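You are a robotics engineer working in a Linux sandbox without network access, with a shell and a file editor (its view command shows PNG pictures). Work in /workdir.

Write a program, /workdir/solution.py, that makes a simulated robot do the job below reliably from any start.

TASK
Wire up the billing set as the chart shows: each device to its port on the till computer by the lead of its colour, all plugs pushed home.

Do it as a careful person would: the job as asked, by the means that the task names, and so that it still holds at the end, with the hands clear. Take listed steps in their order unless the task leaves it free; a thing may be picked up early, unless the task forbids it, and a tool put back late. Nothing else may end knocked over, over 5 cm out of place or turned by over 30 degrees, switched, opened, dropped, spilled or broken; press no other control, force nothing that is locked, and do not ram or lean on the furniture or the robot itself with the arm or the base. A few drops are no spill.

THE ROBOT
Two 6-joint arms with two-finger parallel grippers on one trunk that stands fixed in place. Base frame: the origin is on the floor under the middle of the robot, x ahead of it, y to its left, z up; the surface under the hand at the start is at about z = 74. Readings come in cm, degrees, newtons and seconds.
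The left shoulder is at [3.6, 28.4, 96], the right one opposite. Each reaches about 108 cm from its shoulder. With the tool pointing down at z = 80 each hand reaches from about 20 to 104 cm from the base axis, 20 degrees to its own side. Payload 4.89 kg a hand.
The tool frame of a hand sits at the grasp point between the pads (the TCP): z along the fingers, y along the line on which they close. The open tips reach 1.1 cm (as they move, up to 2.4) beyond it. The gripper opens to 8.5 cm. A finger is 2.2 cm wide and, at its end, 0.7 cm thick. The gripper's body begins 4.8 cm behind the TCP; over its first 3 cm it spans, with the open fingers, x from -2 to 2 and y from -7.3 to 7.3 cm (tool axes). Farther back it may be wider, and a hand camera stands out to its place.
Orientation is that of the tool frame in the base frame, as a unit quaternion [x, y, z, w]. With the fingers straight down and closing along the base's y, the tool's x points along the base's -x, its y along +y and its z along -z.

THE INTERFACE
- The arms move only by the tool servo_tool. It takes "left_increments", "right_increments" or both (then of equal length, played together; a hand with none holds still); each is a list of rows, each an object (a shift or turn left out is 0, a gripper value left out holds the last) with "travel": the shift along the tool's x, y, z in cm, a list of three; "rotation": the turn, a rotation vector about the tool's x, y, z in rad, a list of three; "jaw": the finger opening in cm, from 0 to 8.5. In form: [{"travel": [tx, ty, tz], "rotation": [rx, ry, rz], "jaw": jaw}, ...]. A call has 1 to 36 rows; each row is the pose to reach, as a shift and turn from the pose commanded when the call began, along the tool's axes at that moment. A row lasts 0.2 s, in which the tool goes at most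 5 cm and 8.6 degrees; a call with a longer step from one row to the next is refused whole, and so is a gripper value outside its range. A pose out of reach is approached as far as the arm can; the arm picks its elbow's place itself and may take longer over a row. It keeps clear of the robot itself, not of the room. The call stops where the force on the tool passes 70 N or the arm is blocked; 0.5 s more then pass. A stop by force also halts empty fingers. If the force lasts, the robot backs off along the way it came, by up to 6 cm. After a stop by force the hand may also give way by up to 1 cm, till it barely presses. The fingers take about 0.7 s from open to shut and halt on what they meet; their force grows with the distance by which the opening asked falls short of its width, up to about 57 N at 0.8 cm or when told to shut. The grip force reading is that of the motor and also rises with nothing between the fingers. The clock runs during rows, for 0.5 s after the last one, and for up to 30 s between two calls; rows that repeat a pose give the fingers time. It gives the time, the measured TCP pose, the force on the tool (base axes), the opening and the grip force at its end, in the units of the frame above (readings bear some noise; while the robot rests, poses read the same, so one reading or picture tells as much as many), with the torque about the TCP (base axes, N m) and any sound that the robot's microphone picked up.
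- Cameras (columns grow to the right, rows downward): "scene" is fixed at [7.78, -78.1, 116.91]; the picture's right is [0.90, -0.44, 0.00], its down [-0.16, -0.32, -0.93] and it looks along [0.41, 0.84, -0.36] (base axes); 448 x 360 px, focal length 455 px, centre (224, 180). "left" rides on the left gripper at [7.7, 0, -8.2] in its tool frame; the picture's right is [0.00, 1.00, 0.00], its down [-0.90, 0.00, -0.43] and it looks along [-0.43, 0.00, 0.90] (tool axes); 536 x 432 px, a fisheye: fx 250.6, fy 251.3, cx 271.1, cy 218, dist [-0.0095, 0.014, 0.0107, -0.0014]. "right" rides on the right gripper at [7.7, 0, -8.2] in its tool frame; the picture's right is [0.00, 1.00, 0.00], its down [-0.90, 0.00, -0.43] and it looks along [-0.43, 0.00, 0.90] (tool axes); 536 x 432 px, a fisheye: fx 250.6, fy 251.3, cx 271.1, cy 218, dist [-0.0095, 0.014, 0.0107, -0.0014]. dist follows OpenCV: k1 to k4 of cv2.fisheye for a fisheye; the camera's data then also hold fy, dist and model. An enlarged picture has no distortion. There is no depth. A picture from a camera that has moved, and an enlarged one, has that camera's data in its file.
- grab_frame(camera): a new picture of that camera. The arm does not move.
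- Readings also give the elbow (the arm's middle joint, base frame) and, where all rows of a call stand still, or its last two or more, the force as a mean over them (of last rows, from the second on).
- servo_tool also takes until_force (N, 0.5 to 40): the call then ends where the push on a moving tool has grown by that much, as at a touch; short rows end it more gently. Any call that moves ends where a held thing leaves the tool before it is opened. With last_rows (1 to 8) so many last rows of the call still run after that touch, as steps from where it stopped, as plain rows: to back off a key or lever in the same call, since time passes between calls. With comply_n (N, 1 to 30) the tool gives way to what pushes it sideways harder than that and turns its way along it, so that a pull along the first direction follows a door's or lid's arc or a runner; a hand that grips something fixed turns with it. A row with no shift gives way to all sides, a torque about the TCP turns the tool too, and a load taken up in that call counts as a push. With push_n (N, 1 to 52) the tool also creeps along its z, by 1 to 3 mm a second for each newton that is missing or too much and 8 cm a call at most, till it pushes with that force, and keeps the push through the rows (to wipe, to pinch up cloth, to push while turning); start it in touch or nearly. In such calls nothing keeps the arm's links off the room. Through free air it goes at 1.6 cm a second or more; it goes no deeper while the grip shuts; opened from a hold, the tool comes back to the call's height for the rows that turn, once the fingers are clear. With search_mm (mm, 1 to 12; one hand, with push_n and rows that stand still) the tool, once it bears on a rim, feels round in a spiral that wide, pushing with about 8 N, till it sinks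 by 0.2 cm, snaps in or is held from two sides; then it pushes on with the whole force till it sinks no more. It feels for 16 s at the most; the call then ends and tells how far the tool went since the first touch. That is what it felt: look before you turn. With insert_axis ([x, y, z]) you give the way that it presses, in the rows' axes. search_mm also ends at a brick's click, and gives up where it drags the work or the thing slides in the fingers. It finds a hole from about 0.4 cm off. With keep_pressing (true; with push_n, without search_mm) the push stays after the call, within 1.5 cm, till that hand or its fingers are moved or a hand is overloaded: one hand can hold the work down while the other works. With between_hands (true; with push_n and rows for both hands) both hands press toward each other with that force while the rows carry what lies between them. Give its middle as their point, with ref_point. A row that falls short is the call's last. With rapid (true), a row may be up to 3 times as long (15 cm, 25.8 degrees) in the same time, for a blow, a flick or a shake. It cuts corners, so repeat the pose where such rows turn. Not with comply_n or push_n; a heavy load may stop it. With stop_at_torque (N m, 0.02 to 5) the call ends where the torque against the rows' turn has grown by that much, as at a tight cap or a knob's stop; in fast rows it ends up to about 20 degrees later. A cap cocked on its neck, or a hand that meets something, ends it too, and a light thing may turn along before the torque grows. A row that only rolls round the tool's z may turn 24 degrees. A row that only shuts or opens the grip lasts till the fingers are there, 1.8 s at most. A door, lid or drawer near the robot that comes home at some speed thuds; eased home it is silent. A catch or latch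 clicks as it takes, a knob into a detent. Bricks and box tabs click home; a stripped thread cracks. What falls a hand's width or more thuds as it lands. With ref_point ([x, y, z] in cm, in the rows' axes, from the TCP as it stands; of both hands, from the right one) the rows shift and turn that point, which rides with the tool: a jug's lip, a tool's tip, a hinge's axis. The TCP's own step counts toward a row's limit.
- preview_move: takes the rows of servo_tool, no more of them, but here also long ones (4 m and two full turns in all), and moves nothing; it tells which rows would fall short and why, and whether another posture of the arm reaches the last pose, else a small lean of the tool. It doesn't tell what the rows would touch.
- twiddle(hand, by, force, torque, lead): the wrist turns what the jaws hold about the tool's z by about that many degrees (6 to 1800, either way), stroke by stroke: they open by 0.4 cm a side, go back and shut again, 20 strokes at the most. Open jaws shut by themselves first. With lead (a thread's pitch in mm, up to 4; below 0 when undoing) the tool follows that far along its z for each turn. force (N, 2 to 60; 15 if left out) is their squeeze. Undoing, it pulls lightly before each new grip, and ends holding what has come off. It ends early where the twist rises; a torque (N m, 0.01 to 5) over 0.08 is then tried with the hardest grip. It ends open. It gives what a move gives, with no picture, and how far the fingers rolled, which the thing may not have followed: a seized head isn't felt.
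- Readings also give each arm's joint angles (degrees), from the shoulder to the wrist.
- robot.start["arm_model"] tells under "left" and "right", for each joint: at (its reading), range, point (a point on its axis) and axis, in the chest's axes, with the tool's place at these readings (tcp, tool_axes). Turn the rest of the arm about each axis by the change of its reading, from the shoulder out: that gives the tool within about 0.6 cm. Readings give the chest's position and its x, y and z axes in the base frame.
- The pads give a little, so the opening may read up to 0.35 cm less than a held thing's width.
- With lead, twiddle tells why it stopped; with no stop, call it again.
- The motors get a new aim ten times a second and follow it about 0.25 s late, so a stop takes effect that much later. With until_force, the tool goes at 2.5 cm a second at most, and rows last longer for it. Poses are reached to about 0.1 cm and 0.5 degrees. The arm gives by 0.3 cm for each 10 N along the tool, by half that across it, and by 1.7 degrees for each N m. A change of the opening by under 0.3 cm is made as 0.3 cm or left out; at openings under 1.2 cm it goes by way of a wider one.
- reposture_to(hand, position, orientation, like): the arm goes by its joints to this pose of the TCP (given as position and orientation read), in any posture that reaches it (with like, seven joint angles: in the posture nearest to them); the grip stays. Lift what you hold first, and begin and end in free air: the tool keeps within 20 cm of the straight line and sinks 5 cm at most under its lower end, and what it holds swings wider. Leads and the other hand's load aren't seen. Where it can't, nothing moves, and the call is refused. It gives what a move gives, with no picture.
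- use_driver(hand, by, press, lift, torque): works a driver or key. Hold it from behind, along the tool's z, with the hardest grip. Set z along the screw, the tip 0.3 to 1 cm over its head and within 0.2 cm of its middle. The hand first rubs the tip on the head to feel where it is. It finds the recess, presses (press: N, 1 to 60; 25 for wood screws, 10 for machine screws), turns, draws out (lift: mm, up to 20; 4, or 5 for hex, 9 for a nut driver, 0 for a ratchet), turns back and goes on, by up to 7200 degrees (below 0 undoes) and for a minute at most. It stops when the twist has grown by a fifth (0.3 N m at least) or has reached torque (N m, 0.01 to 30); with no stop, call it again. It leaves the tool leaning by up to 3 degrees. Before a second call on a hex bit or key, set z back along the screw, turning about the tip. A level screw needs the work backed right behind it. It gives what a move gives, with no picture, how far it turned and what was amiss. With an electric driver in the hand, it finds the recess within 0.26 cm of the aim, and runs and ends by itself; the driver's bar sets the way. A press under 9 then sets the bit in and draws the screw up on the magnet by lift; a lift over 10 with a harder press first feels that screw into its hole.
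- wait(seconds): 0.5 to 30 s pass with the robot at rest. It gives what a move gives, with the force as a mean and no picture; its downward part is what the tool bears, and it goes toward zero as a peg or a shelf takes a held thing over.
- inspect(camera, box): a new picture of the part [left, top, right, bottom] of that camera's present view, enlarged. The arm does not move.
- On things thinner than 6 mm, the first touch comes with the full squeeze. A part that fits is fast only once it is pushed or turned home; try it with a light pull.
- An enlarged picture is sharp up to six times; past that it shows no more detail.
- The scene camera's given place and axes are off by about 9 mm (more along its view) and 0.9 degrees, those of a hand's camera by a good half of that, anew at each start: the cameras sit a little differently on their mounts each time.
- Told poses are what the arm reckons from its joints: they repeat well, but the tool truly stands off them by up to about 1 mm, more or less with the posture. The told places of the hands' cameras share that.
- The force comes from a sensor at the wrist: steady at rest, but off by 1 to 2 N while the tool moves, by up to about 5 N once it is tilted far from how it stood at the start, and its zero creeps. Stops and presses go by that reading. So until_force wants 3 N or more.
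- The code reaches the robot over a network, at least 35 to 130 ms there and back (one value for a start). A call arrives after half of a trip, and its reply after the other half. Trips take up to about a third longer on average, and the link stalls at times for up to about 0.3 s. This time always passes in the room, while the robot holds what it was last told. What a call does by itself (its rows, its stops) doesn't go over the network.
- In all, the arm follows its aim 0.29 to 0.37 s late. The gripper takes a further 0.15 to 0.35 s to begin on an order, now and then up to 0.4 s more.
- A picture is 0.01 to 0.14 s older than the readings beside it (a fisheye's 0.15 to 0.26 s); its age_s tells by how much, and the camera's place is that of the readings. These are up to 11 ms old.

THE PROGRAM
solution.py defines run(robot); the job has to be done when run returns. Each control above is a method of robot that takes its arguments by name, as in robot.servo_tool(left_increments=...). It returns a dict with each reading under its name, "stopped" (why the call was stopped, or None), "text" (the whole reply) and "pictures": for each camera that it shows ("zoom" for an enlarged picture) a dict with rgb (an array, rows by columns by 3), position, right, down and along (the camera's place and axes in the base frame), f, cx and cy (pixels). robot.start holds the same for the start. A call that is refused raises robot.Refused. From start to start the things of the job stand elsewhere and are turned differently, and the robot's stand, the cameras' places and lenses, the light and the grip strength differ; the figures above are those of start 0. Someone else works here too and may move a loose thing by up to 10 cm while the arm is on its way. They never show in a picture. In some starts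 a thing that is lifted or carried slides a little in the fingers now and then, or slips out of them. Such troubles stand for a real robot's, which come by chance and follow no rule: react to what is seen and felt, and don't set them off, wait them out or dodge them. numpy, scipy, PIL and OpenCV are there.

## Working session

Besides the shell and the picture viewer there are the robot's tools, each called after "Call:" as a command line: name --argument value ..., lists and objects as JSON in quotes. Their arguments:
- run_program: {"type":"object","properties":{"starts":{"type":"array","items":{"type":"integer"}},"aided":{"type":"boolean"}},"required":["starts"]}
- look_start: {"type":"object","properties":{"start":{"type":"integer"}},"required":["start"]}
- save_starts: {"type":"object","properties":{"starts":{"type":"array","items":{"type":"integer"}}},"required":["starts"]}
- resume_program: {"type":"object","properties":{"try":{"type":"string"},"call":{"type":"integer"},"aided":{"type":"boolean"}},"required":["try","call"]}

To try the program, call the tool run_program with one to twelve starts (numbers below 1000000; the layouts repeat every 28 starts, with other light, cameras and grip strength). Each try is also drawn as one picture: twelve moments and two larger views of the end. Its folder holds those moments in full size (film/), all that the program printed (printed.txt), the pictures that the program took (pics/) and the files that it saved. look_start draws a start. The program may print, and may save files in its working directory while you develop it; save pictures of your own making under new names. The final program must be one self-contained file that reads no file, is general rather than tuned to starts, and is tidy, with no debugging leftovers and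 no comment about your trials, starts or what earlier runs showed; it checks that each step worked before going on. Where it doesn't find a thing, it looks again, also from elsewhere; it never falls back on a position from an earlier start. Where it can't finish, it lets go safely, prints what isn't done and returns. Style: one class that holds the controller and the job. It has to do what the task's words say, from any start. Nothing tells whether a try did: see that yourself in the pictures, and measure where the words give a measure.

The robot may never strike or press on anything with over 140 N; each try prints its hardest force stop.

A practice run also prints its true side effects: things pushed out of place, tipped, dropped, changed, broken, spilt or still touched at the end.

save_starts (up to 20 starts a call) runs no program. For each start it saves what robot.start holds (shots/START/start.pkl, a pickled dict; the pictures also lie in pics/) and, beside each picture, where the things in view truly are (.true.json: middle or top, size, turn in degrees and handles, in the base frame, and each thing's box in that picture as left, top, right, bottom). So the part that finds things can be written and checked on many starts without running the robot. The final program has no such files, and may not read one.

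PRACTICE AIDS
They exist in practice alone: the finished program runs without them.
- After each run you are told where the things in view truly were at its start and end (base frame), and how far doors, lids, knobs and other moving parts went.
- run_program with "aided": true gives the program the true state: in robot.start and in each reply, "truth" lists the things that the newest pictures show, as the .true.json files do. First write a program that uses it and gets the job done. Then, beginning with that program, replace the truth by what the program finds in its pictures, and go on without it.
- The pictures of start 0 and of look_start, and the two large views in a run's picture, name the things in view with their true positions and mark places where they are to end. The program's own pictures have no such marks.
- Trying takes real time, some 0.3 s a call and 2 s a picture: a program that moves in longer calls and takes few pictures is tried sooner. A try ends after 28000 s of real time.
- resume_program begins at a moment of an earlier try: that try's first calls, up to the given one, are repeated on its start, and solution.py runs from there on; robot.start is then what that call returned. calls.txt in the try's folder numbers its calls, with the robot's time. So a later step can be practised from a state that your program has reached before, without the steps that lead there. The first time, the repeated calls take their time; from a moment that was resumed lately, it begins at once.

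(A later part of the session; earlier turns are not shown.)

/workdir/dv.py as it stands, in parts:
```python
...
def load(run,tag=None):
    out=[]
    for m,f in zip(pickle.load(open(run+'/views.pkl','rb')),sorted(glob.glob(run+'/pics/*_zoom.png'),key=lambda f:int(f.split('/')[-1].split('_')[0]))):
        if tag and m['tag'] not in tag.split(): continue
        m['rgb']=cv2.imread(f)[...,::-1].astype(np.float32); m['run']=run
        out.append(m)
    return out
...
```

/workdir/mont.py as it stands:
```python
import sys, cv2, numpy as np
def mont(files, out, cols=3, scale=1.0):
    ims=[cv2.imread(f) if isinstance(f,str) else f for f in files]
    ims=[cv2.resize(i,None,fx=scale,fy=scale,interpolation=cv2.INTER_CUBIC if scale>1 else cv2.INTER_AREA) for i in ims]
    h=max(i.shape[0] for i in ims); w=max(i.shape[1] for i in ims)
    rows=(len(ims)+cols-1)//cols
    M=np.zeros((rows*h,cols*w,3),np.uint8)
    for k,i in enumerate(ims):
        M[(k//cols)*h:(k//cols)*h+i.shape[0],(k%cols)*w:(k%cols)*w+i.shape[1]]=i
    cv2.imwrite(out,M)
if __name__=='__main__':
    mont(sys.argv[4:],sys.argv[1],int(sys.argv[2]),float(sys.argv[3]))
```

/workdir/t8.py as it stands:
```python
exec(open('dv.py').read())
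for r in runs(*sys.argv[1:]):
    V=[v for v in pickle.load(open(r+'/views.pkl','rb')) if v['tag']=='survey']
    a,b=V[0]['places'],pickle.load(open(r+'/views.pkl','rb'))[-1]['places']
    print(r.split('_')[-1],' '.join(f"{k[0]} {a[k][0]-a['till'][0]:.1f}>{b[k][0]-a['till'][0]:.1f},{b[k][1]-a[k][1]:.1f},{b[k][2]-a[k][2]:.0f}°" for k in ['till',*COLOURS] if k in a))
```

Call:
run_program --starts '[129,157,120,123,126,127,131,135,144,145,146,142]' --aided true

```text
start 129: the program ran to its end; ended at 541 s after 395 calls; force stops 1, the hardest at 70 N; side effects: none; picture: runs/034_start129/film.png
truly, at the start (base frame, cm): blue lead middle [52.6, 11.7, 74.3]; blue plug middle [52.5, 33.8, 74.5], turned 0.0 degrees; blue plug middle [52.7, -10.4, 74.5], turned -180.0 degrees; red lead middle [32.3, 7.8, 74.3]; red plug middle [34.4, 29.8, 74.6], turned -10.0 degrees; red plug middle [31.6, -14.3, 74.5], turned 177.0 degrees; green lead middle [46.6, 2.7, 74.3]; green plug middle [49.1, 24.6, 74.6], turned -7.0 degrees; green plug middle [44.2, -19.2, 74.6], turned 176.0 degrees; yellow lead middle [33.4, 15.9, 74.3]; yellow plug middle [32.6, 38.2, 74.7], turned 1.0 degrees; yellow plug middle [33.9, -6.4, 74.7], turned -179.0 degrees; white lead middle [43.9, 11.2, 74.4]; white plug middle [41.5, 33.2, 74.6], turned 6.0 degrees; white plug middle [46.3, -10.7, 74.7], turned -175.0 degrees; slotted upright middle [58.5, 50.8, 86.2], turned -90.0 degrees
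truly, at the end (base frame, cm): blue lead middle [45.5, 24.4, 74.9]; blue plug middle [54.6, 38.4, 76.2], turned -91.0 degrees; blue plug middle [55.1, 14.1, 76.2], turned -89.0 degrees; red lead middle [45.4, 24.1, 75.1]; red plug middle [58.0, 25.9, 76.2], turned -93.0 degrees; red plug middle [55.1, 18.1, 76.1], turned -90.0 degrees; green lead middle [47.0, 4.2, 75.1]; green plug middle [55.1, 6.1, 76.2], turned -91.0 degrees; green plug middle [58.1, -4.9, 76.2], turned -90.0 degrees; yellow lead middle [44.3, -6.4, 75.0]; yellow plug middle [55.3, 2.1, 76.2], turned -90.0 degrees; yellow plug middle [56.2, -13.4, 76.2], turned -90.0 degrees; white lead middle [47.0, -5.8, 74.9]; white plug middle [55.1, 10.1, 76.2], turned -89.0 degrees; white plug middle [55.5, -21.3, 76.2], turned -90.0 degrees; back panel middle [46.7, 55.3, 79.4], turned -90.0 degrees

start 157: the program ran to its end; ended at 2796 s after 1757 calls; force stops 0; side effects: none; picture: runs/034_start157/film.png
truly, at the start (base frame, cm): blue lead middle [52.6, 11.7, 74.3]; blue plug middle [52.5, 33.8, 74.5], turned 0.0 degrees; blue plug middle [52.7, -10.4, 74.5], turned -180.0 degrees; red lead middle [32.3, 7.8, 74.3]; red plug middle [34.4, 29.8, 74.6], turned -10.0 degrees; red plug middle [31.6, -14.3, 74.5], turned 177.0 degrees; green lead middle [46.6, 2.7, 74.3]; green plug middle [49.1, 24.6, 74.6], turned -7.0 degrees; green plug middle [44.2, -19.2, 74.6], turned 176.0 degrees; yellow lead middle [33.4, 15.9, 74.3]; yellow plug middle [32.6, 38.2, 74.7], turned 1.0 degrees; yellow plug middle [33.9, -6.4, 74.7], turned -179.0 degrees; white lead middle [43.9, 11.2, 74.4]; white plug middle [41.5, 33.2, 74.6], turned 6.0 degrees; white plug middle [46.3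, -10.7, 74.7], turned -175.0 degrees; slotted upright middle [58.5, 50.8, 86.2], turned -90.0 degrees
truly, at the end (base frame, cm): blue lead middle [48.7, 22.1, 75.1]; blue plug middle [54.7, 38.4, 76.2], turned -90.0 degrees; blue plug middle [55.0, 14.1, 76.3], turned -87.0 degrees; red lead middle [45.4, 23.8, 75.0]; red plug middle [58.1, 25.8, 76.2], turned -91.0 degrees; red plug middle [55.1, 18.2, 76.2], turned -89.0 degrees; green lead middle [45.9, -4.2, 75.5]; green plug middle [55.0, 6.3, 76.2], turned -93.0 degrees; green plug middle [53.1, -5.1, 75.3], turned -70.0 degrees; yellow lead middle [44.4, -6.4, 74.8]; yellow plug middle [55.3, 2.2, 76.2], turned -91.0 degrees; yellow plug middle [56.2, -13.4, 76.2], turned -90.0 degrees; white lead middle [47.8, -4.4, 74.9]; white plug middle [55.1, 10.3, 76.2], turned -92.0 degrees; white plug middle [55.6, -21.2, 76.2], turned -92.0 degrees; back panel middle [46.7, 55.3, 79.4], turned -90.0 degrees
Not done: the green lead is not home in the display.

start 120: the program ran to its end; ended at 521 s after 362 calls; force stops 0; side effects: none; picture: runs/034_start120/film.png
truly, at the start (base frame, cm): blue lead middle [47.9, -1.9, 74.3]; blue plug middle [45.7, 20.0, 74.5], turned 6.0 degrees; blue plug middle [51.3, -23.7, 74.6], turned -172.0 degrees; red lead middle [33.4, -10.8, 74.3]; red plug middle [30.6, 11.1, 74.5], turned 8.0 degrees; red plug middle [36.4, -32.7, 74.5], turned -172.0 degrees; green lead middle [50.1, -13.2, 74.3]; green plug middle [53.4, 8.6, 74.6], turned -8.0 degrees; green plug middle [47.9, -35.2, 74.6], turned 177.0 degrees; yellow lead middle [48.1, -2.7, 74.4]; yellow plug middle [52.7, 18.8, 74.7], turned -3.0 degrees; yellow plug middle [44.7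, -24.4, 74.7], turned -177.0 degrees; white lead middle [39.4, -10.9, 74.3]; white plug middle [37.9, 11.2, 74.6], turned 4.0 degrees; white plug middle [40.7, -32.9, 74.6], turned -176.0 degrees; bar code reader middle [64.2, 10.8, 80.7], turned -90.0 degrees
truly, at the end (base frame, cm): blue lead middle [44.7, 11.6, 74.9]; blue plug middle [54.8, 23.4, 76.2], turned -90.0 degrees; blue plug middle [55.1, -0.8, 76.2], turned -91.0 degrees; red lead middle [45.3, 8.8, 75.1]; red plug middle [58.1, 10.8, 76.2], turned -90.0 degrees; red plug middle [55.1, 3.2, 76.2], turned -90.0 degrees; green lead middle [45.3, -15.4, 74.9]; green plug middle [55.1, -8.8, 76.1], turned -91.0 degrees; green plug middle [58.1, -19.9, 76.2], turned -89.0 degrees; yellow lead middle [44.3, -20.7, 74.9]; yellow plug middle [55.2, -12.8, 76.2], turned -91.0 degrees; yellow plug middle [56.3, -28.4, 76.2], turned -90.0 degrees; white lead middle [47.0, -20.7, 75.4]; white plug middle [55.1, -4.8, 76.2], turned -90.0 degrees; white plug middle [55.6, -36.4, 76.2], turned -90.0 degrees; back panel middle [46.7, 40.3, 79.4], turned -90.0 degrees

start 123: the program ran to its end; ended at 677 s after 470 calls; force stops 0; side effects: none; picture: runs/034_start123/film.png
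truly, at the start (base frame, cm): blue lead middle [51.6, 17.7, 74.3]; blue plug middle [54.2, 39.3, 74.5], turned -3.0 degrees; blue plug middle [42.4, -1.4, 74.6], turned 136.0 degrees; red lead middle [39.5, 6.5, 74.3]; red plug middle [38.0, 28.4, 74.5], turned 0.0 degrees; red plug middle [40.9, -15.4, 74.5], turned 179.0 degrees; green lead middle [52.6, 3.1, 74.4]; green plug middle [54.5, 24.9, 74.6], turned -12.0 degrees; green plug middle [52.6, -19.0, 74.6], turned 178.0 degrees; yellow lead middle [42.1, 14.2, 74.4]; yellow plug middle [45.0, 36.2, 74.7], turned -8.0 degrees; yellow plug middle [38.3, -7.7, 74.7], turned 174.0 degrees; white lead middle [51.2, 9.4, 74.3]; white plug middle [50.8, 31.5, 74.6], turned -1.0 degrees; white plug middle [47.2, -11.1, 74.7], turned 142.0 degrees; receipt printer middle [65.1, 37.0, 79.3], turned -93.0 degrees
truly, at the end (base frame, cm): blue lead middle [52.5, 22.7, 75.0]; blue plug middle [59.6, 38.9, 76.2], turned -92.0 degrees; blue plug middle [60.1, 14.2, 76.2], turned -89.0 degrees; red lead middle [50.3, 24.0, 75.0]; red plug middle [63.1, 26.4, 76.2], turned -91.0 degrees; red plug middle [60.1, 18.2, 76.2], turned -90.0 degrees; green lead middle [51.8, 4.4, 75.1]; green plug middle [60.1, 6.1, 76.2], turned -89.0 degrees; green plug middle [63.1, -4.9, 76.2], turned -90.0 degrees; yellow lead middle [48.6, -6.2, 75.0]; yellow plug middle [60.3, 2.2, 76.2], turned -90.0 degrees; yellow plug middle [59.8, -13.7, 76.2], turned -90.0 degrees; white lead middle [54.3, -3.3, 75.2]; white plug middle [60.1, 10.2, 76.2], turned -60.0 degrees; white plug middle [60.5, -21.6, 76.2], turned 127.0 degrees; price fence middle [38.0, 55.3, 76.1], turned -90.0 degrees

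start 126: the program ran to its end; ended at 542 s after 370 calls; force stops 0; side effects: none; picture: runs/034_start126/film.png
truly, at the start (base frame, cm): blue lead middle [44.2, 9.6, 74.3]; blue plug middle [42.0, 30.8, 74.5], turned -12.0 degrees; blue plug middle [50.8, -11.3, 74.5], turned -165.0 degrees; red lead middle [26.5, -4.9, 74.3]; red plug middle [26.6, 17.2, 74.5], turned 0.0 degrees; red plug middle [26.6, -26.9, 74.5], turned 180.0 degrees; green lead middle [42.7, -8.2, 74.3]; green plug middle [47.1, 13.4, 74.6], turned -17.0 degrees; green plug middle [40.4, -30.2, 74.6], turned 174.0 degrees; yellow lead middle [33.0, 8.6, 74.3]; yellow plug middle [36.6, 30.6, 74.7], turned -9.0 degrees; yellow plug middle [29.4, -13.4, 74.7], turned 171.0 degrees; white lead middle [41.3, -2.8, 74.4]; white plug middle [37.5, 18.9, 74.6], turned 13.0 degrees; white plug middle [47.0, -24.0, 74.6], turned -159.0 degrees; price display middle [59.2, -14.9, 83.0], turned -90.0 degrees
truly, at the end (base frame, cm): blue lead middle [38.7, 16.5, 74.9]; blue plug middle [47.4, 28.2, 76.2], turned -88.0 degrees; blue plug middle [50.1, 4.2, 76.2], turned -90.0 degrees; red lead middle [40.2, 13.7, 75.1]; red plug middle [53.0, 15.9, 76.2], turned -91.0 degrees; red plug middle [50.1, 8.2, 76.2], turned -90.0 degrees; green lead middle [40.4, -10.9, 75.0]; green plug middle [50.1, -3.8, 76.2], turned -90.0 degrees; green plug middle [53.1, -14.9, 76.2], turned -88.0 degrees; yellow lead middle [39.3, -16.4, 75.1]; yellow plug middle [50.3, -7.8, 76.2], turned -90.0 degrees; yellow plug middle [51.3, -23.4, 76.2], turned -90.0 degrees; white lead middle [42.0, -15.8, 74.9]; white plug middle [50.0, 0.2, 76.2], turned -89.0 degrees; white plug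 middle [50.6, -31.4, 76.2], turned -91.0 degrees; slotted upright middle [53.5, 40.8, 86.2], turned -90.0 degrees

start 127: the program ran to its end; ended at 471 s after 329 calls; force stops 0; side effects: none; picture: runs/034_start127/film.png
truly, at the start (base frame, cm): blue lead middle [56.5, 3.1, 74.3]; blue plug middle [57.0, 25.2, 74.5], turned -1.0 degrees; blue plug middle [56.1, -19.0, 74.5], turned 179.0 degrees; red lead middle [35.4, -9.9, 74.3]; red plug middle [35.6, 12.2, 74.5], turned 0.0 degrees; red plug middle [35.4, -32.0, 74.5], turned 180.0 degrees; green lead middle [52.3, -8.0, 74.3]; green plug middle [54.4, 14.0, 74.6], turned -5.0 degrees; green plug middle [50.4, -30.0, 74.6], turned 175.0 degrees; yellow lead middle [45.4, -0.1, 74.3]; yellow plug middle [48.0, 21.8, 74.7], turned 1.0 degrees; yellow plug middle [42.5, -22.0, 74.7], turned 178.0 degrees; white lead middle [44.9, -12.6, 74.4]; white plug middle [45.4, 9.4, 74.7], turned 0.0 degrees; white plug middle [43.4, -34.7, 74.6], turned 178.0 degrees; power supply middle [66.2, -36.4, 76.4], turned -88.0 degrees
truly, at the end (base frame, cm): blue lead middle [49.9, 9.7, 74.9]; blue plug middle [58.9, 23.2, 76.2], turned -93.0 degrees; blue plug middle [60.1, -0.8, 76.2], turned -89.0 degrees; red lead middle [50.3, 8.8, 75.1]; red plug middle [63.1, 10.8, 76.2], turned -90.0 degrees; red plug middle [60.0, 3.2, 76.2], turned -90.0 degrees; green lead middle [52.3, -10.5, 75.0]; green plug middle [60.1, -8.8, 76.2], turned -91.0 degrees; green plug middle [63.1, -19.9, 76.2], turned -90.0 degrees; yellow lead middle [49.3, -21.4, 75.0]; yellow plug middle [60.3, -12.8, 76.2], turned -90.0 degrees; yellow plug middle [61.3, -28.4, 76.2], turned -91.0 degrees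; white lead middle [52.1, -20.9, 75.1]; white plug middle [60.1, -4.8, 76.2], turned -89.0 degrees; white plug middle [60.5, -36.5, 76.2], turned -89.0 degrees; price fence middle [38.0, 40.3, 76.1], turned -90.0 degrees

start 131: the program ran to its end; ended at 558 s after 387 calls; force stops 0; side effects: none; picture: runs/034_start131/film.png
truly, at the start (base frame, cm): blue lead middle [46.4, -5.6, 74.3]; blue plug middle [44.1, 16.4, 74.5], turned 6.0 degrees; blue plug middle [48.6, -27.6, 74.5], turned -174.0 degrees; red lead middle [25.7, -9.6, 74.3]; red plug middle [26.9, 12.5, 74.5], turned -3.0 degrees; red plug middle [24.6, -31.6, 74.5], turned 177.0 degrees; green lead middle [42.6, -15.1, 74.3]; green plug middle [43.3, 7.0, 74.6], turned -2.0 degrees; green plug middle [42.0, -37.2, 74.6], turned 178.0 degrees; yellow lead middle [33.9, -6.3, 74.3]; yellow plug middle [36.6, 15.8, 74.7], turned -7.0 degrees; yellow plug middle [31.2, -28.5, 74.7], turned 173.0 degrees; white lead middle [37.0, -16.2, 74.3]; white plug middle [36.4, 5.9, 74.6], turned 1.0 degrees; white plug middle [37.5, -38.3, 74.6], turned -179.0 degrees; bar code reader middle [56.8, 6.3, 80.7], turned -93.0 degrees
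truly, at the end (base frame, cm): blue lead middle [40.9, 4.4, 74.9]; blue plug middle [49.8, 19.1, 76.2], turned -90.0 degrees; blue plug middle [50.1, -5.8, 76.2], turned -88.0 degrees; red lead middle [40.3, 4.2, 75.0]; red plug middle [53.0, 6.4, 76.1], turned -94.0 degrees; red plug middle [50.1, -1.8, 76.2], turned -90.0 degrees; green lead middle [42.0, -15.9, 74.9]; green plug middle [50.1, -13.7, 76.2], turned -91.0 degrees; green plug middle [53.1, -24.9, 76.2], turned -90.0 degrees; yellow lead middle [39.4, -26.4, 75.0]; yellow plug middle [50.3, -17.7, 76.2], turned -91.0 degrees; yellow plug middle [51.3, -33.4, 76.2], turned -90.0 degrees; white lead middle [41.5, -25.8, 75.0]; white plug middle [50.1, -9.7, 76.2], turned -90.0 degrees; white plug middle [49.0, -41.6, 76.2], turned -87.0 degrees; slotted upright middle [53.5, 30.8, 86.2], turned -90.0 degrees

start 135: the program ran to its end; ended at 516 s after 366 calls; force stops 0; side effects: none; picture: runs/034_start135/film.png
truly, at the start (base frame, cm): blue lead middle [45.5, 8.2, 74.3]; blue plug middle [44.2, 30.3, 74.5], turned 3.0 degrees; blue plug middle [46.9, -13.9, 74.5], turned -177.0 degrees; red lead middle [29.8, -3.6, 74.3]; red plug middle [27.8, 18.4, 74.5], turned 5.0 degrees; red plug middle [31.9, -25.6, 74.5], turned -175.0 degrees; green lead middle [44.1, -5.4, 74.3]; green plug middle [47.4, 16.4, 74.6], turned -15.0 degrees; green plug middle [43.3, -27.5, 74.6], turned 180.0 degrees; yellow lead middle [35.2, 4.4, 74.3]; yellow plug middle [37.6, 26.6, 74.7], turned -6.0 degrees; yellow plug middle [32.8, -17.7, 74.7], turned 174.0 degrees; white lead middle [37.4, -5.7, 74.3]; white plug middle [37.8, 16.4, 74.6], turned -3.0 degrees; white plug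 middle [37.9, -27.9, 74.6], turned -178.0 degrees; bar code reader middle [59.1, 15.8, 80.7], turned -90.0 degrees
truly, at the end (base frame, cm): blue lead middle [43.7, 11.2, 75.7]; blue plug middle [49.0, 28.2, 76.2], turned -87.0 degrees; blue plug middle [50.1, 4.3, 76.2], turned -89.0 degrees; red lead middle [40.3, 13.5, 75.2]; red plug middle [53.1, 15.8, 76.2], turned -90.0 degrees; red plug middle [50.1, 8.3, 76.3], turned -90.0 degrees; green lead middle [40.4, -10.6, 74.8]; green plug middle [50.1, -3.7, 76.2], turned -90.0 degrees; green plug middle [53.1, -14.9, 76.2], turned -89.0 degrees; yellow lead middle [39.3, -16.3, 75.1]; yellow plug middle [50.3, -7.7, 76.2], turned -90.0 degrees; yellow plug middle [51.3, -23.4, 76.2], turned -90.0 degrees; white lead middle [42.4, -15.5, 75.1]; white plug middle [50.1, 0.3, 76.2], turned -90.0 degrees; white plug middle [50.5, -31.9, 76.1], turned -92.0 degrees; slotted upright middle [53.5, 40.8, 86.2], turned -90.0 degrees

start 144: the program ran to its end; ended at 486 s after 345 calls; force stops 0; side effects: none; picture: runs/034_start144/film.png
truly, at the start (base frame, cm): blue lead middle [47.6, 15.5, 74.4]; blue plug middle [37.6, 35.1, 74.5], turned -148.0 degrees; blue plug middle [55.2, -5.2, 74.5], turned 19.0 degrees; red lead middle [33.2, -3.9, 74.3]; red plug middle [31.0, 18.1, 74.5], turned 10.0 degrees; red plug middle [34.2, -26.0, 74.5], turned -179.0 degrees; green lead middle [43.6, 7.5, 74.5]; green plug middle [49.8, 28.2, 74.6], turned -5.0 degrees; green plug middle [29.9, -8.7, 74.6], turned 113.0 degrees; yellow lead middle [34.1, 9.4, 74.4]; yellow plug middle [34.4, 31.6, 74.7], turned -1.0 degrees; yellow plug middle [35.2, -12.9, 74.8], turned -175.0 degrees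; white lead middle [38.8, -1.4, 74.3]; white plug middle [37.9, 20.8, 74.6], turned 2.0 degrees; white plug middle [39.7, -23.4, 74.6], turned -178.0 degrees; bar code reader middle [64.2, 20.8, 80.7], turned -90.0 degrees
truly, at the end (base frame, cm): blue lead middle [45.1, 20.5, 75.2]; blue plug middle [54.7, 33.5, 76.2], turned 91.0 degrees; blue plug middle [55.1, 9.2, 76.2], turned 90.0 degrees; red lead middle [45.3, 18.8, 75.1]; red plug middle [58.1, 20.8, 76.2], turned -91.0 degrees; red plug middle [55.1, 13.2, 76.2], turned -90.0 degrees; green lead middle [45.3, -5.6, 74.9]; green plug middle [55.1, 1.1, 76.2], turned -90.0 degrees; green plug middle [58.1, -9.9, 76.2], turned -89.0 degrees; yellow lead middle [44.3, -10.8, 74.9]; yellow plug middle [55.3, -2.8, 76.2], turned -91.0 degrees; yellow plug middle [56.2, -18.4, 76.2], turned -90.0 degrees; white lead middle [46.9, -10.7, 75.4]; white plug middle [55.1, 5.1, 76.2], turned -90.0 degrees; white plug middle [55.6, -26.1, 76.2], turned -89.0 degrees; back panel middle [46.7, 50.3, 79.4], turned -90.0 degrees

start 145: the program ran to its end; ended at 587 s after 381 calls; force stops 0; side effects: none; picture: runs/034_start145/film.png
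truly, at the start (base frame, cm): blue lead middle [46.9, -6.8, 74.3]; blue plug middle [45.4, 15.2, 74.5], turned 4.0 degrees; blue plug middle [48.3, -28.9, 74.5], turned -176.0 degrees; red lead middle [27.5, -16.9, 74.3]; red plug middle [28.7, 5.2, 74.5], turned -3.0 degrees; red plug middle [26.5, -38.9, 74.5], turned 177.0 degrees; green lead middle [44.4, -18.9, 74.3]; green plug middle [44.0, 3.2, 74.6], turned 2.0 degrees; green plug middle [44.3, -41.0, 74.6], turned 179.0 degrees; yellow lead middle [34.5, -8.9, 74.3]; yellow plug middle [32.2, 13.2, 74.7], turned -1.0 degrees; yellow plug middle [38.0, -30.9, 74.7], turned -174.0 degrees; white lead middle [36.1, -5.9, 74.4]; white plug middle [38.2, 16.1, 74.6], turned -5.0 degrees; white plug middle [33.8, -27.9, 74.6], turned -179.0 degrees; bar code reader middle [59.1, 5.8, 80.7], turned -90.0 degrees
truly, at the end (base frame, cm): blue lead middle [38.7, 5.7, 74.9]; blue plug middle [47.8, 18.2, 76.2], turned -86.0 degrees; blue plug middle [50.1, -5.7, 76.2], turned -90.0 degrees; red lead middle [40.3, 3.8, 75.1]; red plug middle [53.1, 5.8, 76.2], turned -91.0 degrees; red plug middle [50.1, -1.8, 76.1], turned -90.0 degrees; green lead middle [40.2, -19.9, 74.9]; green plug middle [50.1, -13.8, 76.2], turned -91.0 degrees; green plug middle [53.1, -24.9, 76.2], turned -90.0 degrees; yellow lead middle [39.2, -26.7, 75.1]; yellow plug middle [50.2, -17.8, 76.2], turned -90.0 degrees; yellow plug middle [51.1, -33.3, 76.2], turned -90.0 degrees; white lead middle [41.4, -25.4, 75.2]; white plug middle [50.1, -9.8, 76.2], turned -89.0 degrees; white plug middle [49.8, -41.0, 76.2], turned -94.0 degrees; slotted upright middle [53.5, 30.8, 86.2], turned -90.0 degrees

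start 146: the program ran to its end; ended at 521 s after 358 calls; force stops 0; side effects: none; picture: runs/034_start146/film.png
truly, at the start (base frame, cm): blue lead middle [44.5, 4.8, 74.3]; blue plug middle [40.6, 26.5, 74.5], turned 9.0 degrees; blue plug middle [48.2, -16.9, 74.5], turned -171.0 degrees; red lead middle [27.3, -6.8, 74.3]; red plug middle [27.0, 15.3, 74.5], turned 1.0 degrees; red plug middle [27.8, -28.9, 74.5], turned -179.0 degrees; green lead middle [44.1, -1.3, 74.4]; green plug middle [45.5, 20.2, 74.6], turned 12.0 degrees; green plug middle [42.2, -22.7, 74.6], turned -170.0 degrees; yellow lead middle [32.3, 7.5, 74.3]; yellow plug middle [34.5, 29.7, 74.7], turned -6.0 degrees; yellow plug middle [30.1, -14.7, 74.7], turned 174.0 degrees; white lead middle [44.6, -5.6, 74.3]; white plug middle [40.9, 16.3, 74.6], turned 9.0 degrees; white plug middle [47.7, -27.5, 74.6], turned -171.0 degrees; bar code reader middle [59.2, 15.8, 80.7], turned -90.0 degrees
truly, at the end (base frame, cm): blue lead middle [42.0, 11.7, 74.9]; blue plug middle [46.7, 28.2, 76.2], turned -90.0 degrees; blue plug middle [50.1, 4.2, 76.2], turned -90.0 degrees; red lead middle [40.3, 13.8, 75.0]; red plug middle [53.1, 15.8, 76.2], turned -91.0 degrees; red plug middle [50.1, 8.3, 76.2], turned -90.0 degrees; green lead middle [40.4, -11.1, 74.9]; green plug middle [50.1, -3.8, 76.2], turned -91.0 degrees; green plug middle [53.0, -15.0, 76.2], turned -86.0 degrees; yellow lead middle [39.3, -16.4, 75.1]; yellow plug middle [50.3, -7.8, 76.2], turned -90.0 degrees; yellow plug middle [51.3, -23.4, 76.2], turned -90.0 degrees; white lead middle [43.5, -14.5, 74.7]; white plug middle [50.0, 0.3, 76.2], turned -90.0 degrees; white plug middle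 [50.5, -32.0, 76.2], turned -90.0 degrees; slotted upright middle [53.5, 40.8, 86.2], turned -90.0 degrees

start 142: the program ran to its end; ended at 439 s after 324 calls; force stops 0; side effects: none; picture: runs/034_start142/film.png
truly, at the start (base frame, cm): blue lead middle [50.8, 13.8, 74.3]; blue plug middle [48.1, 35.7, 74.5], turned 7.0 degrees; blue plug middle [53.5, -8.1, 74.5], turned -173.0 degrees; red lead middle [31.9, -0.9, 74.3]; red plug middle [30.8, 21.2, 74.5], turned 3.0 degrees; red plug middle [33.2, -22.9, 74.5], turned -177.0 degrees; green lead middle [50.8, 3.7, 74.3]; green plug middle [47.9, 25.6, 74.6], turned 8.0 degrees; green plug middle [54.0, -18.2, 74.6], turned -171.0 degrees; yellow lead middle [36.4, 11.6, 74.3]; yellow plug middle [37.0, 33.9, 74.7], turned -2.0 degrees; yellow plug middle [35.8, -10.7, 74.7], turned 178.0 degrees; white lead middle [42.5, -2.6, 74.3]; white plug middle [38.6, 19.2, 74.6], turned 10.0 degrees; white plug middle [46.4, -24.3, 74.6], turned -170.0 degrees; slotted upright middle [58.5, 45.8, 86.2], turned -90.0 degrees
truly, at the end (base frame, cm): blue lead middle [45.0, 20.1, 74.9]; blue plug middle [54.8, 33.3, 76.2], turned -90.0 degrees; blue plug middle [55.0, 9.0, 76.2], turned -86.0 degrees; red lead middle [45.3, 18.8, 75.2]; red plug middle [58.1, 20.8, 76.2], turned -90.0 degrees; red plug middle [55.1, 13.2, 76.2], turned -90.0 degrees; green lead middle [47.6, 0.2, 75.0]; green plug middle [55.1, 1.2, 76.2], turned -91.0 degrees; green plug middle [58.1, -9.9, 76.2], turned -90.0 degrees; yellow lead middle [44.3, -11.5, 75.0]; yellow plug middle [55.3, -2.8, 76.2], turned -90.0 degrees; yellow plug middle [56.2, -18.4, 76.2], turned -90.0 degrees; white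 lead middle [47.1, -10.8, 75.1]; white plug middle [55.1, 5.2, 76.2], turned -90.0 degrees; white plug middle [55.6, -26.4, 76.2], turned -91.0 degrees; back panel middle [46.7, 50.3, 79.4], turned -90.0 degrees
```

```bash
cd /workdir && python3 t8.py '034*' | cut -c1-200; python3 sq.py '034*' | cut -c1-420; grep -h "SEARCH" runs/034*/log.txt | cut -c1-220; grep -H "FORCE\|HEARD" runs/034*/log.txt | grep -v start157| cut -c10-150
```

```text
start120 t 0.0>-0.1,0.0,0° r 2.9>3.0,-0.0,0° b -0.1>-0.3,1.5,-3° w -0.8>0.6,0.0,-0° g 3.1>3.2,0.0,1° y 1.0>1.1,-0.0,0°
start123 t 0.0>0.2,-0.0,0° r 1.0>2.9,0.0,1° b -2.7>-0.5,1.5,-3° w -1.5>0.5,0.1,-0° g 2.9>3.1,-0.0,0° y -3.8>-0.4,0.0,-0°
start126 t 0.0>0.4,0.0,0° r 1.7>3.3,0.1,-2° b -2.3>-2.4,1.4,-5° w 0.7>0.7,-0.0,0° g 3.2>3.2,-0.0,-0° y 1.1>1.2,-0.0,1°
start127 t 0.0>0.3,-0.0,0° r 2.9>3.1,-0.0,-0° b -1.1>-1.0,1.9,-6° w -1.3>0.5,0.1,-0° g 3.0>3.1,-0.0,0° y 0.9>1.1,-0.0,0°
start129 t 0.0>0.1,-0.2,0° r 3.3>3.4,-0.0,-0° b -0.6>0.0,2.2,-6° w -2.9>0.5,0.0,1° g 2.9>3.0,0.0,-0° y 0.9>1.0,-0.0,0°
start131 t 0.0>0.0,0.0,0° r 0.8>3.3,-0.2,3° b -0.5>-0.0,2.0,-4° w -4.2>-1.1,0.3,-0° g 2.9>3.0,-0.0,-1° y 0.9>1.0,-0.0,-0°
start135 t 0.0>0.2,0.1,0° r 3.0>3.1,-0.0,-0° b -1.2>-0.9,0.6,3° w -1.2>0.5,0.0,-0° g 2.9>3.0,0.0,2° y 0.9>1.0,0.0,-0°
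start142 t 0.0>0.0,-0.1,0° r 3.0>3.1,-0.0,0° b -0.0>-0.2,1.5,-3° w 0.5>0.6,-0.1,0° g 3.0>3.2,0.0,1° y 1.0>1.2,-0.0,0°
start144 t 0.0>0.4,-0.0,0° r 3.0>3.1,0.0,1° b -0.6>-0.2,1.8,-5° w -1.4>0.5,0.1,-0° g 2.9>3.1,-0.0,-0° y 1.0>1.1,-0.0,-0°
start145 t 0.0>0.0,0.0,0° r 3.0>3.2,-0.0,-0° b -1.9>-2.1,1.8,-3° w -2.7>-0.2,-0.2,0° g 3.0>3.1,0.0,-0° y 1.0>1.0,0.1,-0°
start146 t 0.0>0.6,0.1,0° r 3.2>3.4,-0.0,3° b -3.0>-3.1,2.2,-5° w -0.2>0.5,0.0,-0° g 3.0>3.1,-0.0,-1° y 1.0>1.1,0.0,0°
start157 t 0.0>0.2,0.0,0° r 3.0>3.1,0.0,-0° b -0.9>-0.3,2.2,-6° w -2.9>0.5,0.0,0° g 2.9>2.7,0.8,-1° y 0.9>1.0,-0.0,-1°
034:142(2) h . B h . Gvb2.6 W Y R =10
034:144(4) Tg/@28 h . B^g Y . G Wvgvy R =10
034:145(5) h . G h . Bvg h h . Wvbvg h . Yvg h . R check@369 =10
034:146(6) h . G h . Bvg lay@118 . Bvg Wvbvg2.8 Y h . R =10
034:120(8) h . Y h . Bvy lay@117 short:set_down@119 . Bvy h . Gvbvy Wvgvy R =10
034:123(11) . G^b^w Tb~@90 short:tug@99 Tb~@111 Tb~@132 Tb~@153 h h . B^rvg^y lay@204 . B^rvg^y h . Wvbvg2.8 Y R =10
034:126(14) W h . Gvw Tb~@142 Tb~@163 h . Bvwvg Yvb R =10
034:127(15) h . B Gvb2.6 h . Wvb Yvb R =10
034:129(17) Tb/@28 B lay@59 . B short:push@97 h h . Wvb Gvbvw3.6 R h . Y =10
034:157(17) Tb/@28 W Bvw1.8 h h x not@181 x not@186 x not@191 x not@196 lay@196 R Tg~@261 h . Y G lay@356 . G lay@373 . G push@407 short:back_off@408 push@424 short:back_off@425 lay@429 Tg~@459 G push@509 slid@514 push@527 slid@532 lay@532 short:set_down@534 G push@570 short:back_off@571 push@587 short:back_off@588 lay@592 G push@631 short:back_off@632 push@648 short:back_off@649 lay@653 G push@692 short:back_off@693
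034:131(19) h h h . B Gvb2.6 h h h h . W Y h . R =10
034:135(23) G Tb~@80 h . Bvg Wvbvg2.8 lay@177 . Wvbvg2.8 Yvg R slid@329 =10
[97 136s] push blue device 0.5:1 0.8:3 1.1:10 1.3:10 1.6:10 1.8:7 2.0:9 2.1:17 2.2:21 2.3:24 2.5:28 2.5:33 2.6:40 SEARCH [ 1.62 -0.34  0.05] snap : the force on the too
[407 597s] PUSH FAILED green device 0.4:-0 0.7:7 0.8:9 0.8:17 0.8:23 0.8:30 0.9:37 0.9:42 SEARCH [-0.43  0.24  1.27] None  PULL -2.2
[424 635s] PUSH FAILED green device 0.5:0 0.8:4 1.2:7 1.2:12 1.2:20 1.3:26 1.3:32 1.3:40 SEARCH [ 0.24 -0.3   1.59] None  PULL -0.1
[509 767s] PUSH FAILED green device 0.5:0 0.8:4 1.2:4 1.3:15 1.4:20 1.4:25 1.5:34 1.5:38 1.8:36 2.4:27 2.4:32 2.5:42 SEARCH [ 1.06  0.39 -0.33] None  PULL 0.5
[527 806s] PUSH FAILED green device 0.4:1 0.9:1 1.3:0 1.7:4 1.7:15 1.7:21 1.8:30 1.8:35 1.8:41 SEARCH [ 0.51  0.49 -0.33] None  PULL 0.4
[570 872s] PUSH FAILED green device 0.4:0 0.8:4 0.8:15 0.8:24 0.9:30 0.9:34 0.9:45 SEARCH [-0.48  0.24  1.34] None  PULL -0.2
[587 902s] PUSH FAILED green device 0.4:0 0.8:3 1.2:4 1.3:16 1.3:26 1.3:32 1.3:37 1.3:46 SEARCH [-0.04  0.35  1.28] None  PULL 0.1
[631 966s] PUSH FAILED green device 0.4:1 0.8:4 1.1:7 1.1:13 1.2:20 1.2:26 1.2:31 1.2:41 SEARCH [-0.09  0.29  1.23] None  PULL 0.1
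[648 996s] PUSH FAILED green device 0.5:0 0.8:2 1.3:3 1.3:14 1.3:21 1.3:27 1.4:35 1.4:41 SEARCH [0.04 0.31 1.32] None  PULL 0.2
[692 1063s] PUSH FAILED green device 0.4:-0 0.8:4 1.1:6 1.2:16 1.2:25 1.2:31 1.2:37 1.3:45 SEARCH [-0.07  0.3   1.3 ] None  PULL -0.3
[709 1101s] PUSH FAILED green device 0.4:0 0.8:3 1.3:3 1.3:14 1.4:20 1.4:26 1.4:34 1.4:40 SEARCH [ 0.45 -0.43  0.88] None  PULL 1.0
[753 1166s] PUSH FAILED green device 0.4:-0 0.8:3 0.9:14 0.9:19 1.0:27 1.0:34 1.1:38 1.1:44 SEARCH [-0.26  0.58  1.31] None  PULL 0.1
[770 1196s] PUSH FAILED green device 0.4:-0 0.8:0 1.1:5 1.2:16 1.2:23 1.2:27 1.3:36 1.3:41 SEARCH [-0.05  0.47  1.24] None  PULL 0.2
[815 1264s] PUSH FAILED green device 0.4:0 0.8:4 1.2:6 1.2:12 1.2:18 1.2:26 1.2:32 1.3:38 1.3:45 SEARCH [-0.08  0.03  1.29] None  PULL 0.5
[832 1303s] PUSH FAILED green device 0.4:0 0.7:3 1.2:4 1.2:14 1.2:24 1.2:30 1.2:38 1.3:43 SEARCH [ 0.35 -0.45  1.63] None  PULL -0.6
[876 1377s] PUSH FAILED green device 0.4:-0 0.7:4 1.1:6 1.2:16 1.2:23 1.2:30 1.3:37 1.3:43 SEARCH [ 0.27 -0.58  1.65] None  PULL -0.1
[893 1405s] PUSH FAILED green device 0.4:-0 0.8:4 1.2:4 1.3:14 1.3:20 1.3:28 1.3:35 1.3:41 SEARCH [ 0.67 -0.03  0.91] None ): it sank and bears a PULL 0.8
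[936 1468s] PUSH FAILED green device 0.4:-0 0.8:4 0.8:16 0.8:24 0.9:29 0.9:34 0.9:44 SEARCH [-0.44  0.27  1.34] None  PULL -0.8
[954 1501s] PUSH FAILED green device 0.4:-1 0.8:2 1.3:2 1.4:13 1.4:18 1.4:26 1.4:31 1.5:38 1.6:44 SEARCH [0.16 0.34 1.32] None  PULL 0.1
[998 1567s] PUSH FAILED green device 0.5:0 0.8:3 1.2:6 1.2:16 1.2:23 1.3:31 1.3:38 1.3:44 SEARCH [-0.13  0.44  1.25] None  PULL -0.3
[1015 1599s] PUSH FAILED green device 0.5:-0 0.8:3 1.2:3 1.3:13 1.3:20 1.3:25 1.4:35 1.4:40 SEARCH [ 0.05 -0.14  1.36] None  PULL 0.8
[1059 1665s] PUSH FAILED green device 0.5:0 0.8:3 1.2:4 1.2:13 1.3:22 1.3:27 1.3:34 1.3:43 SEARCH [-0.03  0.35  1.14] None  PULL 0.2
[1076 1696s] PUSH FAILED green device 0.5:0 0.8:3 1.2:5 1.2:16 1.2:23 1.3:29 1.3:37 1.3:43 SEARCH [-0.05  0.4   1.21] None  PULL -1.2
[1120 1761s] PUSH FAILED green device 0.4:-0 0.8:3 1.2:4 1.3:14 1.3:20 1.3:26 1.4:34 1.4:40 SEARCH [0.02 0.26 1.31] None  PULL 0.6
[1137 1793s] PUSH FAILED green device 0.5:-0 0.8:3 1.0:10 1.1:15 1.1:24 1.1:29 1.1:35 1.1:44 SEARCH [-0.22 -0.01  1.16] None  PULL 0.1
[1182 1860s] PUSH FAILED green device 0.4:-0 0.7:3 1.2:7 1.2:13 1.2:18 1.2:26 1.2:32 1.2:36 1.3:45 SEARCH [-0.02  0.5   1.29] None  PULL 0.3
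[1199 1892s] PUSH FAILED green device 0.4:0 0.8:4 1.1:5 1.3:14 1.3:20 1.3:28 1.3:35 1.3:41 SEARCH [ 0.02 -0.21  1.27] None  PULL 0.2
[1243 1960s] PUSH FAILED green device 0.4:0 0.7:3 1.1:7 1.2:13 1.2:19 1.2:26 1.2:33 1.2:40 SEARCH [-0.1  -0.28  1.3 ] None  PULL 0.6
[1260 1992s] PUSH FAILED green device 0.5:-1 0.8:3 1.2:4 1.2:17 1.3:23 1.3:27 1.3:37 1.3:43 SEARCH [-0.02 -0.03  1.29] None  PULL 1.3
[1304 2060s] PUSH FAILED green device 0.4:0 0.8:5 1.2:5 1.2:18 1.2:25 1.3:33 1.3:38 1.3:44 SEARCH [-0.04  0.31  1.14] None  PULL -0.1
[1321 2097s] PUSH FAILED green device 0.5:-0 0.8:3 1.2:5 1.2:18 1.2:23 1.2:30 1.3:38 1.3:43 SEARCH [-0.07  0.36  1.35] None  PULL 0.7
[1365 2163s] PUSH FAILED green device 0.4:0 0.7:5 1.0:10 1.0:17 1.0:23 1.0:30 1.1:38 1.1:44 SEARCH [ 0.4  -0.01  0.93] None ): it sank and bears a PULL 0.6
[1382 2190s] PUSH FAILED green device 0.4:0 0.7:6 0.7:12 0.8:18 0.8:25 0.8:32 0.8:37 0.9:45 SEARCH [ 0.18 -0.07  0.99] None ): it sank and bears a PULL 0.1
[1425 2259s] PUSH FAILED green device 0.5:-0 0.8:3 0.9:15 0.9:20 0.9:28 0.9:34 1.0:40 SEARCH [-0.49 -0.3   1.22] None  PULL 0.6
[1442 2290s] PUSH FAILED green device 0.4:-0 0.8:3 1.2:5 1.4:12 1.4:21 1.4:27 1.4:32 1.4:40 SEARCH [0.05 0.21 1.31] None  PULL 0.2
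[1487 2358s] PUSH FAILED green device 0.5:-0 0.8:3 1.2:6 1.4:13 1.4:19 1.5:26 1.5:33 1.5:38 1.5:46 SEARCH [0.15 0.06 1.23] None  PULL -0.1
[1504 2389s] PUSH FAILED green device 0.5:0 0.9:2 1.3:4 1.3:16 1.4:21 1.4:28 1.4:35 1.4:40 SEARCH [-0.04  0.66  0.96] None  PULL 0.5
[1547 2455s] PUSH FAILED green device 0.5:-1 0.7:4 0.8:17 0.8:23 0.8:31 0.8:37 0.9:43 SEARCH [-0.55 -0.19  1.2 ] None  PULL 1.2
[1564 2488s] PUSH FAILED green device 0.5:0 0.7:5 1.1:6 1.1:15 1.1:20 1.1:26 1.2:35 1.2:40 SEARCH [-0.16 -0.14  1.33] None  PULL 0.3
[1608 2555s] PUSH FAILED green device 0.4:0 0.7:3 1.1:7 1.1:12 1.2:21 1.2:25 1.2:31 1.2:40 SEARCH [-0.09 -0.23  1.24] None  PULL -0.6
[1625 2586s] PUSH FAILED green device 0.4:1 0.8:3 1.2:5 1.3:14 1.3:21 1.4:27 1.4:34 1.4:39 SEARCH [0.05 0.29 1.24] None  PULL 0.5
[1669 2654s] PUSH FAILED green device 0.4:0 0.8:4 1.0:11 1.0:18 1.0:26 1.0:31 1.0:36 1.1:44 SEARCH [ 0.38 -0.08  0.99] None ): it sank and bears a PULL 0.6
[1685 2681s] PUSH FAILED green device 0.4:0 0.8:4 0.8:14 0.8:21 0.8:30 0.8:35 0.9:41 SEARCH [ 0.33 -0.12  0.64] None ): it sank and bears a PULL -0.1
[1728 2747s] PUSH FAILED green device 0.4:-0 0.8:3 0.8:13 0.8:23 0.8:28 0.9:34 0.9:42 SEARCH [-0.45 -0.06  1.28] None  PULL 0.1
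[1745 2778s] PUSH FAILED green device 0.5:0 0.8:3 1.2:5 1.2:14 1.3:23 1.3:28 1.3:34 1.3:42 SEARCH [-0.02 -0.01  1.36] None  PULL 0.6
```

```bash
cd /workdir && grep -v "rim \|\] seek\|PUSH FAILED\|order\|survey" runs/034_start157/log.txt | awk -F'[][ ]' '$2>=335 && $2<=600' | cut -c1-130 | head -60; cat > q5.py <<'E'
exec(open('dv.py').read())
V=pickle.load(open('runs/'+sys.argv[1]+'/views.pkl','rb'))
for v in V:
    if int(sys.argv[3])<=v['n']<=int(sys.argv[4]) and v['tag'] in('look_closely','note_grip','sight') and v['colour']==sys.argv[2]:
        t=min((t for t in v['truth'] if t['name']==v['colour']+' plug'),key=lambda t:np.linalg.norm(np.array(t['centre'])-v['tool'][0]))
        print(v['n'],v['tag'][:5],v['hand'][0],t['centre'],t['yaw'],t['tilt'],t['foot_top_z'],v['width'],v['grip'])
E
python3 q5.py 034_start157 green 340 570
```

```text
[344 499s] plan green 0.00 (left right)
[353 508s] ref left green [ 0.2 -2. ]
[354 508s] ref right green [-0.43  8.  ]
[354 508s] lift green () 0.00
[356 511s] RETAKE green right
[356 511s] LAY DOWN green right [ 0.6  -0.   -2.14  0.  ] [ 46.31 -19.7  -75.05] 32.93
[364 527s] look for green right ([ 46.14 -19.81 -67.  ]) [ 46.31 -19.7  -75.05]
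[364 527s] haul green left 0.00 None None [ 46.14 -19.81 -67.  ]
[371 536s] ref right green [-0.46  8.  ]
[371 536s] lift green () 0.00
[373 538s] RETAKE green right
[373 538s] LAY DOWN green right [ 0.57 -0.   -2.17  0.  ] [ 39.68 -19.36 -87.51] 30.40
[381 554s] look for green right ([ 39.54 -19.61 -64.  ]) [ 39.68 -19.36 -87.51]
[381 554s] haul green left 0.00 None None [ 39.54 -19.61 -64.  ]
[388 562s] ref right green [-0.07 -2.  ]
[388 562s] lift green () 0.00
[395 574s] grip right green [ 0.17 -4.  ] -0.07
[408 599s] SHORT back_off  {right:([-0.37  0.02 -0.26] [0.5 0.  0.3])}
[412 603s] grip right green [ 0.11 -4.  ] -0.07
[425 636s] SHORT back_off  {right:([-0.45  0.13 -0.25] [0.4 0.6 1.1])}
[429 640s] grip right green [ 0.08 -4.  ] -0.06
[429 640s] LAY DOWN green right [ 0.58 -0.06 -2.16  0.  ] [53.33 -5.01 -0.26] 0.00
[439 659s] grip left green [0.02 0.  ] 0.02
[447 670s] push green till 0.5:2 0.6:9 0.8:13 0.9:15 0.9:24 1.3:20
[457 680s] plan green 20.63 (right)
[459 684s] tug green 7.75 right [ 36.17 -13.25 -55.01] 0.40 0 [ 40.87 -14.96 -55.01]
[478 709s] plan green 0.71 (right)
[484 717s] FORCE take ([-0.3 -0.6  0.2] [0.  0.9 7.3])
[485 719s] FORCE take ([-0.2 -0.2  0.3] [ 0.  -2.   6.9])
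[485 719s] grasp green () {right:(2.00 77.25)}
[486 719s] ref right green [0.14 2.  ]
[486 719s] lift green () 0.00
[493 729s] grip right green [ 0.17 -6.  ] -0.05
[512 770s] RIM green device 0.45 green [ 0.18 -0.08]
[514 772s] SLID right green [0.17 2.  ] -0.04
[530 810s] RIM green device 0.31 green [-0.75 -0.15]
[532 812s] SLID right green [ 0.71 30.  ] -0.04
[532 812s] LAY DOWN green right [ 0.51 -0.04 -1.77 32.  ] [53.1  -5.34  1.04] 1.00
[534 816s] SHORT set_down row 8 (right hand): the force on the tool changed by as much as  {right:([-0.1   0.   -0.94] [0.4 0.1 1.
[544 827s] plan green 0.00 (right)
[552 837s] ref right green [ 0.26 -6.  ]
[552 837s] lift green () 0.00
[559 848s] grip right green [-0.01  2.  ] -0.07
[571 874s] SHORT back_off  {right:([-0.46  0.1  -0.19] [0.7 0.3 0.6])}
[575 878s] grip right green [ 0.08 -2.  ] -0.06
[588 904s] SHORT back_off  {right:([-0.38  0.16 -0.2 ] [0.3 0.3 0.4])}
[592 908s] grip right green [ 0.05 -2.  ] -0.06
[592 908s] LAY DOWN green right [ 0.57 -0.06 -2.14  0.  ] [53.43 -4.86 -0.42] 0.00
348 look_ l [38.6, 10.4, 74.6] -23.0 90 [74.0, 75.2] 3.08 None
349 look_ r [40.6, -21.3, 75.3] -153.0 59 [73.6, 77.0] 3.16 None
353 note_ l [38.7, 10.4, 74.6] -21.0 90 [74.0, 75.2] 2.0 [ 0.58  0.02 -2.14  0.  ]
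354 note_ r [40.6, -21.2, 75.2] -152.0 61 [73.6, 76.9] 2.0 [ 0.6  -0.   -2.14  0.  ]
367 look_ r [46.1, -19.8, 75.2] -151.0 61 [73.6, 76.9] 3.12 None
371 note_ r [46.0, -19.9, 75.2] -148.0 61 [73.6, 76.9] 2.0 [ 0.57 -0.   -2.17  0.  ]
384 look_ r [39.7, -19.6, 75.3] -155.0 58 [73.6, 77.1] 3.12 None
388 note_ r [39.6, -19.7, 75.3] -151.0 58 [73.6, 77.1] 2.0 [ 0.58 -0.06 -2.16  0.  ]
393 sight r [53.6, -4.9, 77.0] -91.0 58 [75.2, 78.7] 2.0 [ 0.58 -0.06 -2.16  0.  ]
395 sight r [55.9, -4.9, 76.9] -91.0 58 [75.2, 78.7] 2.0 [ 0.58 -0.06 -2.16  0.  ]
410 sight r [55.8, -4.8, 76.9] -90.0 57 [75.1, 78.6] 2.0 [ 0.58 -0.06 -2.16  0.  ]
412 sight r [54.1, -4.5, 76.9] -90.0 57 [75.2, 78.7] 2.0 [ 0.58 -0.06 -2.16  0.  ]
427 sight r [55.9, -4.6, 77.0] -90.0 56 [75.2, 78.8] 2.0 [ 0.58 -0.06 -2.16  0.  ]
429 sight r [54.0, -5.0, 76.9] -90.0 56 [75.1, 78.7] 2.0 [ 0.58 -0.06 -2.16  0.  ]
437 sight l [51.1, 6.3, 76.1] -90.0 90 [75.5, 76.7] 2.0 [ 0.58  0.02 -2.14  0.  ]
439 sight l [53.0, 6.2, 76.1] -90.0 90 [75.5, 76.7] 2.0 [ 0.58  0.02 -2.14  0.  ]
462 look_ r [47.5, -8.5, 75.2] -88.0 62 [73.6, 76.8] 1.52 None
482 look_ r [51.9, -11.3, 75.3] -97.0 57 [73.6, 77.1] 3.12 None
486 note_ r [51.9, -11.5, 75.4] -94.0 55 [73.6, 77.2] 2.0 [ 0.51 -0.05 -2.65  0.  ]
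491 sight r [53.2, -5.2, 77.0] -89.0 55 [75.2, 78.8] 2.0 [ 0.51 -0.05 -2.65  0.  ]
493 sight r [55.4, -5.2, 77.0] -89.0 55 [75.2, 78.8] 2.0 [ 0.51 -0.05 -2.65  0.  ]
512 sight r [55.6, -5.1, 77.2] -89.0 33 [74.9, 79.4] 2.0 [ 0.51 -0.05 -2.65  0.  ]
514 sight r [54.2, -5.2, 77.1] -89.0 33 [74.8, 79.4] 2.0 [ 0.51 -0.05 -2.65  0.  ]
530 sight r [56.6, -5.1, 77.1] -89.0 31 [74.8, 79.4] 2.0 [ 0.51 -0.04 -2.48  2.  ]
532 sight r [54.3, -5.3, 77.0] -89.0 31 [74.8, 79.3] 2.0 [ 0.51 -0.04 -2.48  2.  ]
548 look_ r [52.4, -5.5, 75.3] -62.0 57 [73.6, 77.1] 3.12 None
552 note_ r [52.4, -5.4, 75.3] -63.0 58 [73.6, 77.0] 2.0 [ 0.57 -0.06 -2.14  0.  ]
557 sight r [53.6, -5.3, 76.9] -90.0 58 [75.2, 78.6] 2.0 [ 0.57 -0.06 -2.14  0.  ]
559 sight r [55.8, -5.3, 76.9] -90.0 58 [75.2, 78.6] 2.0 [ 0.57 -0.06 -2.14  0.  ]
```

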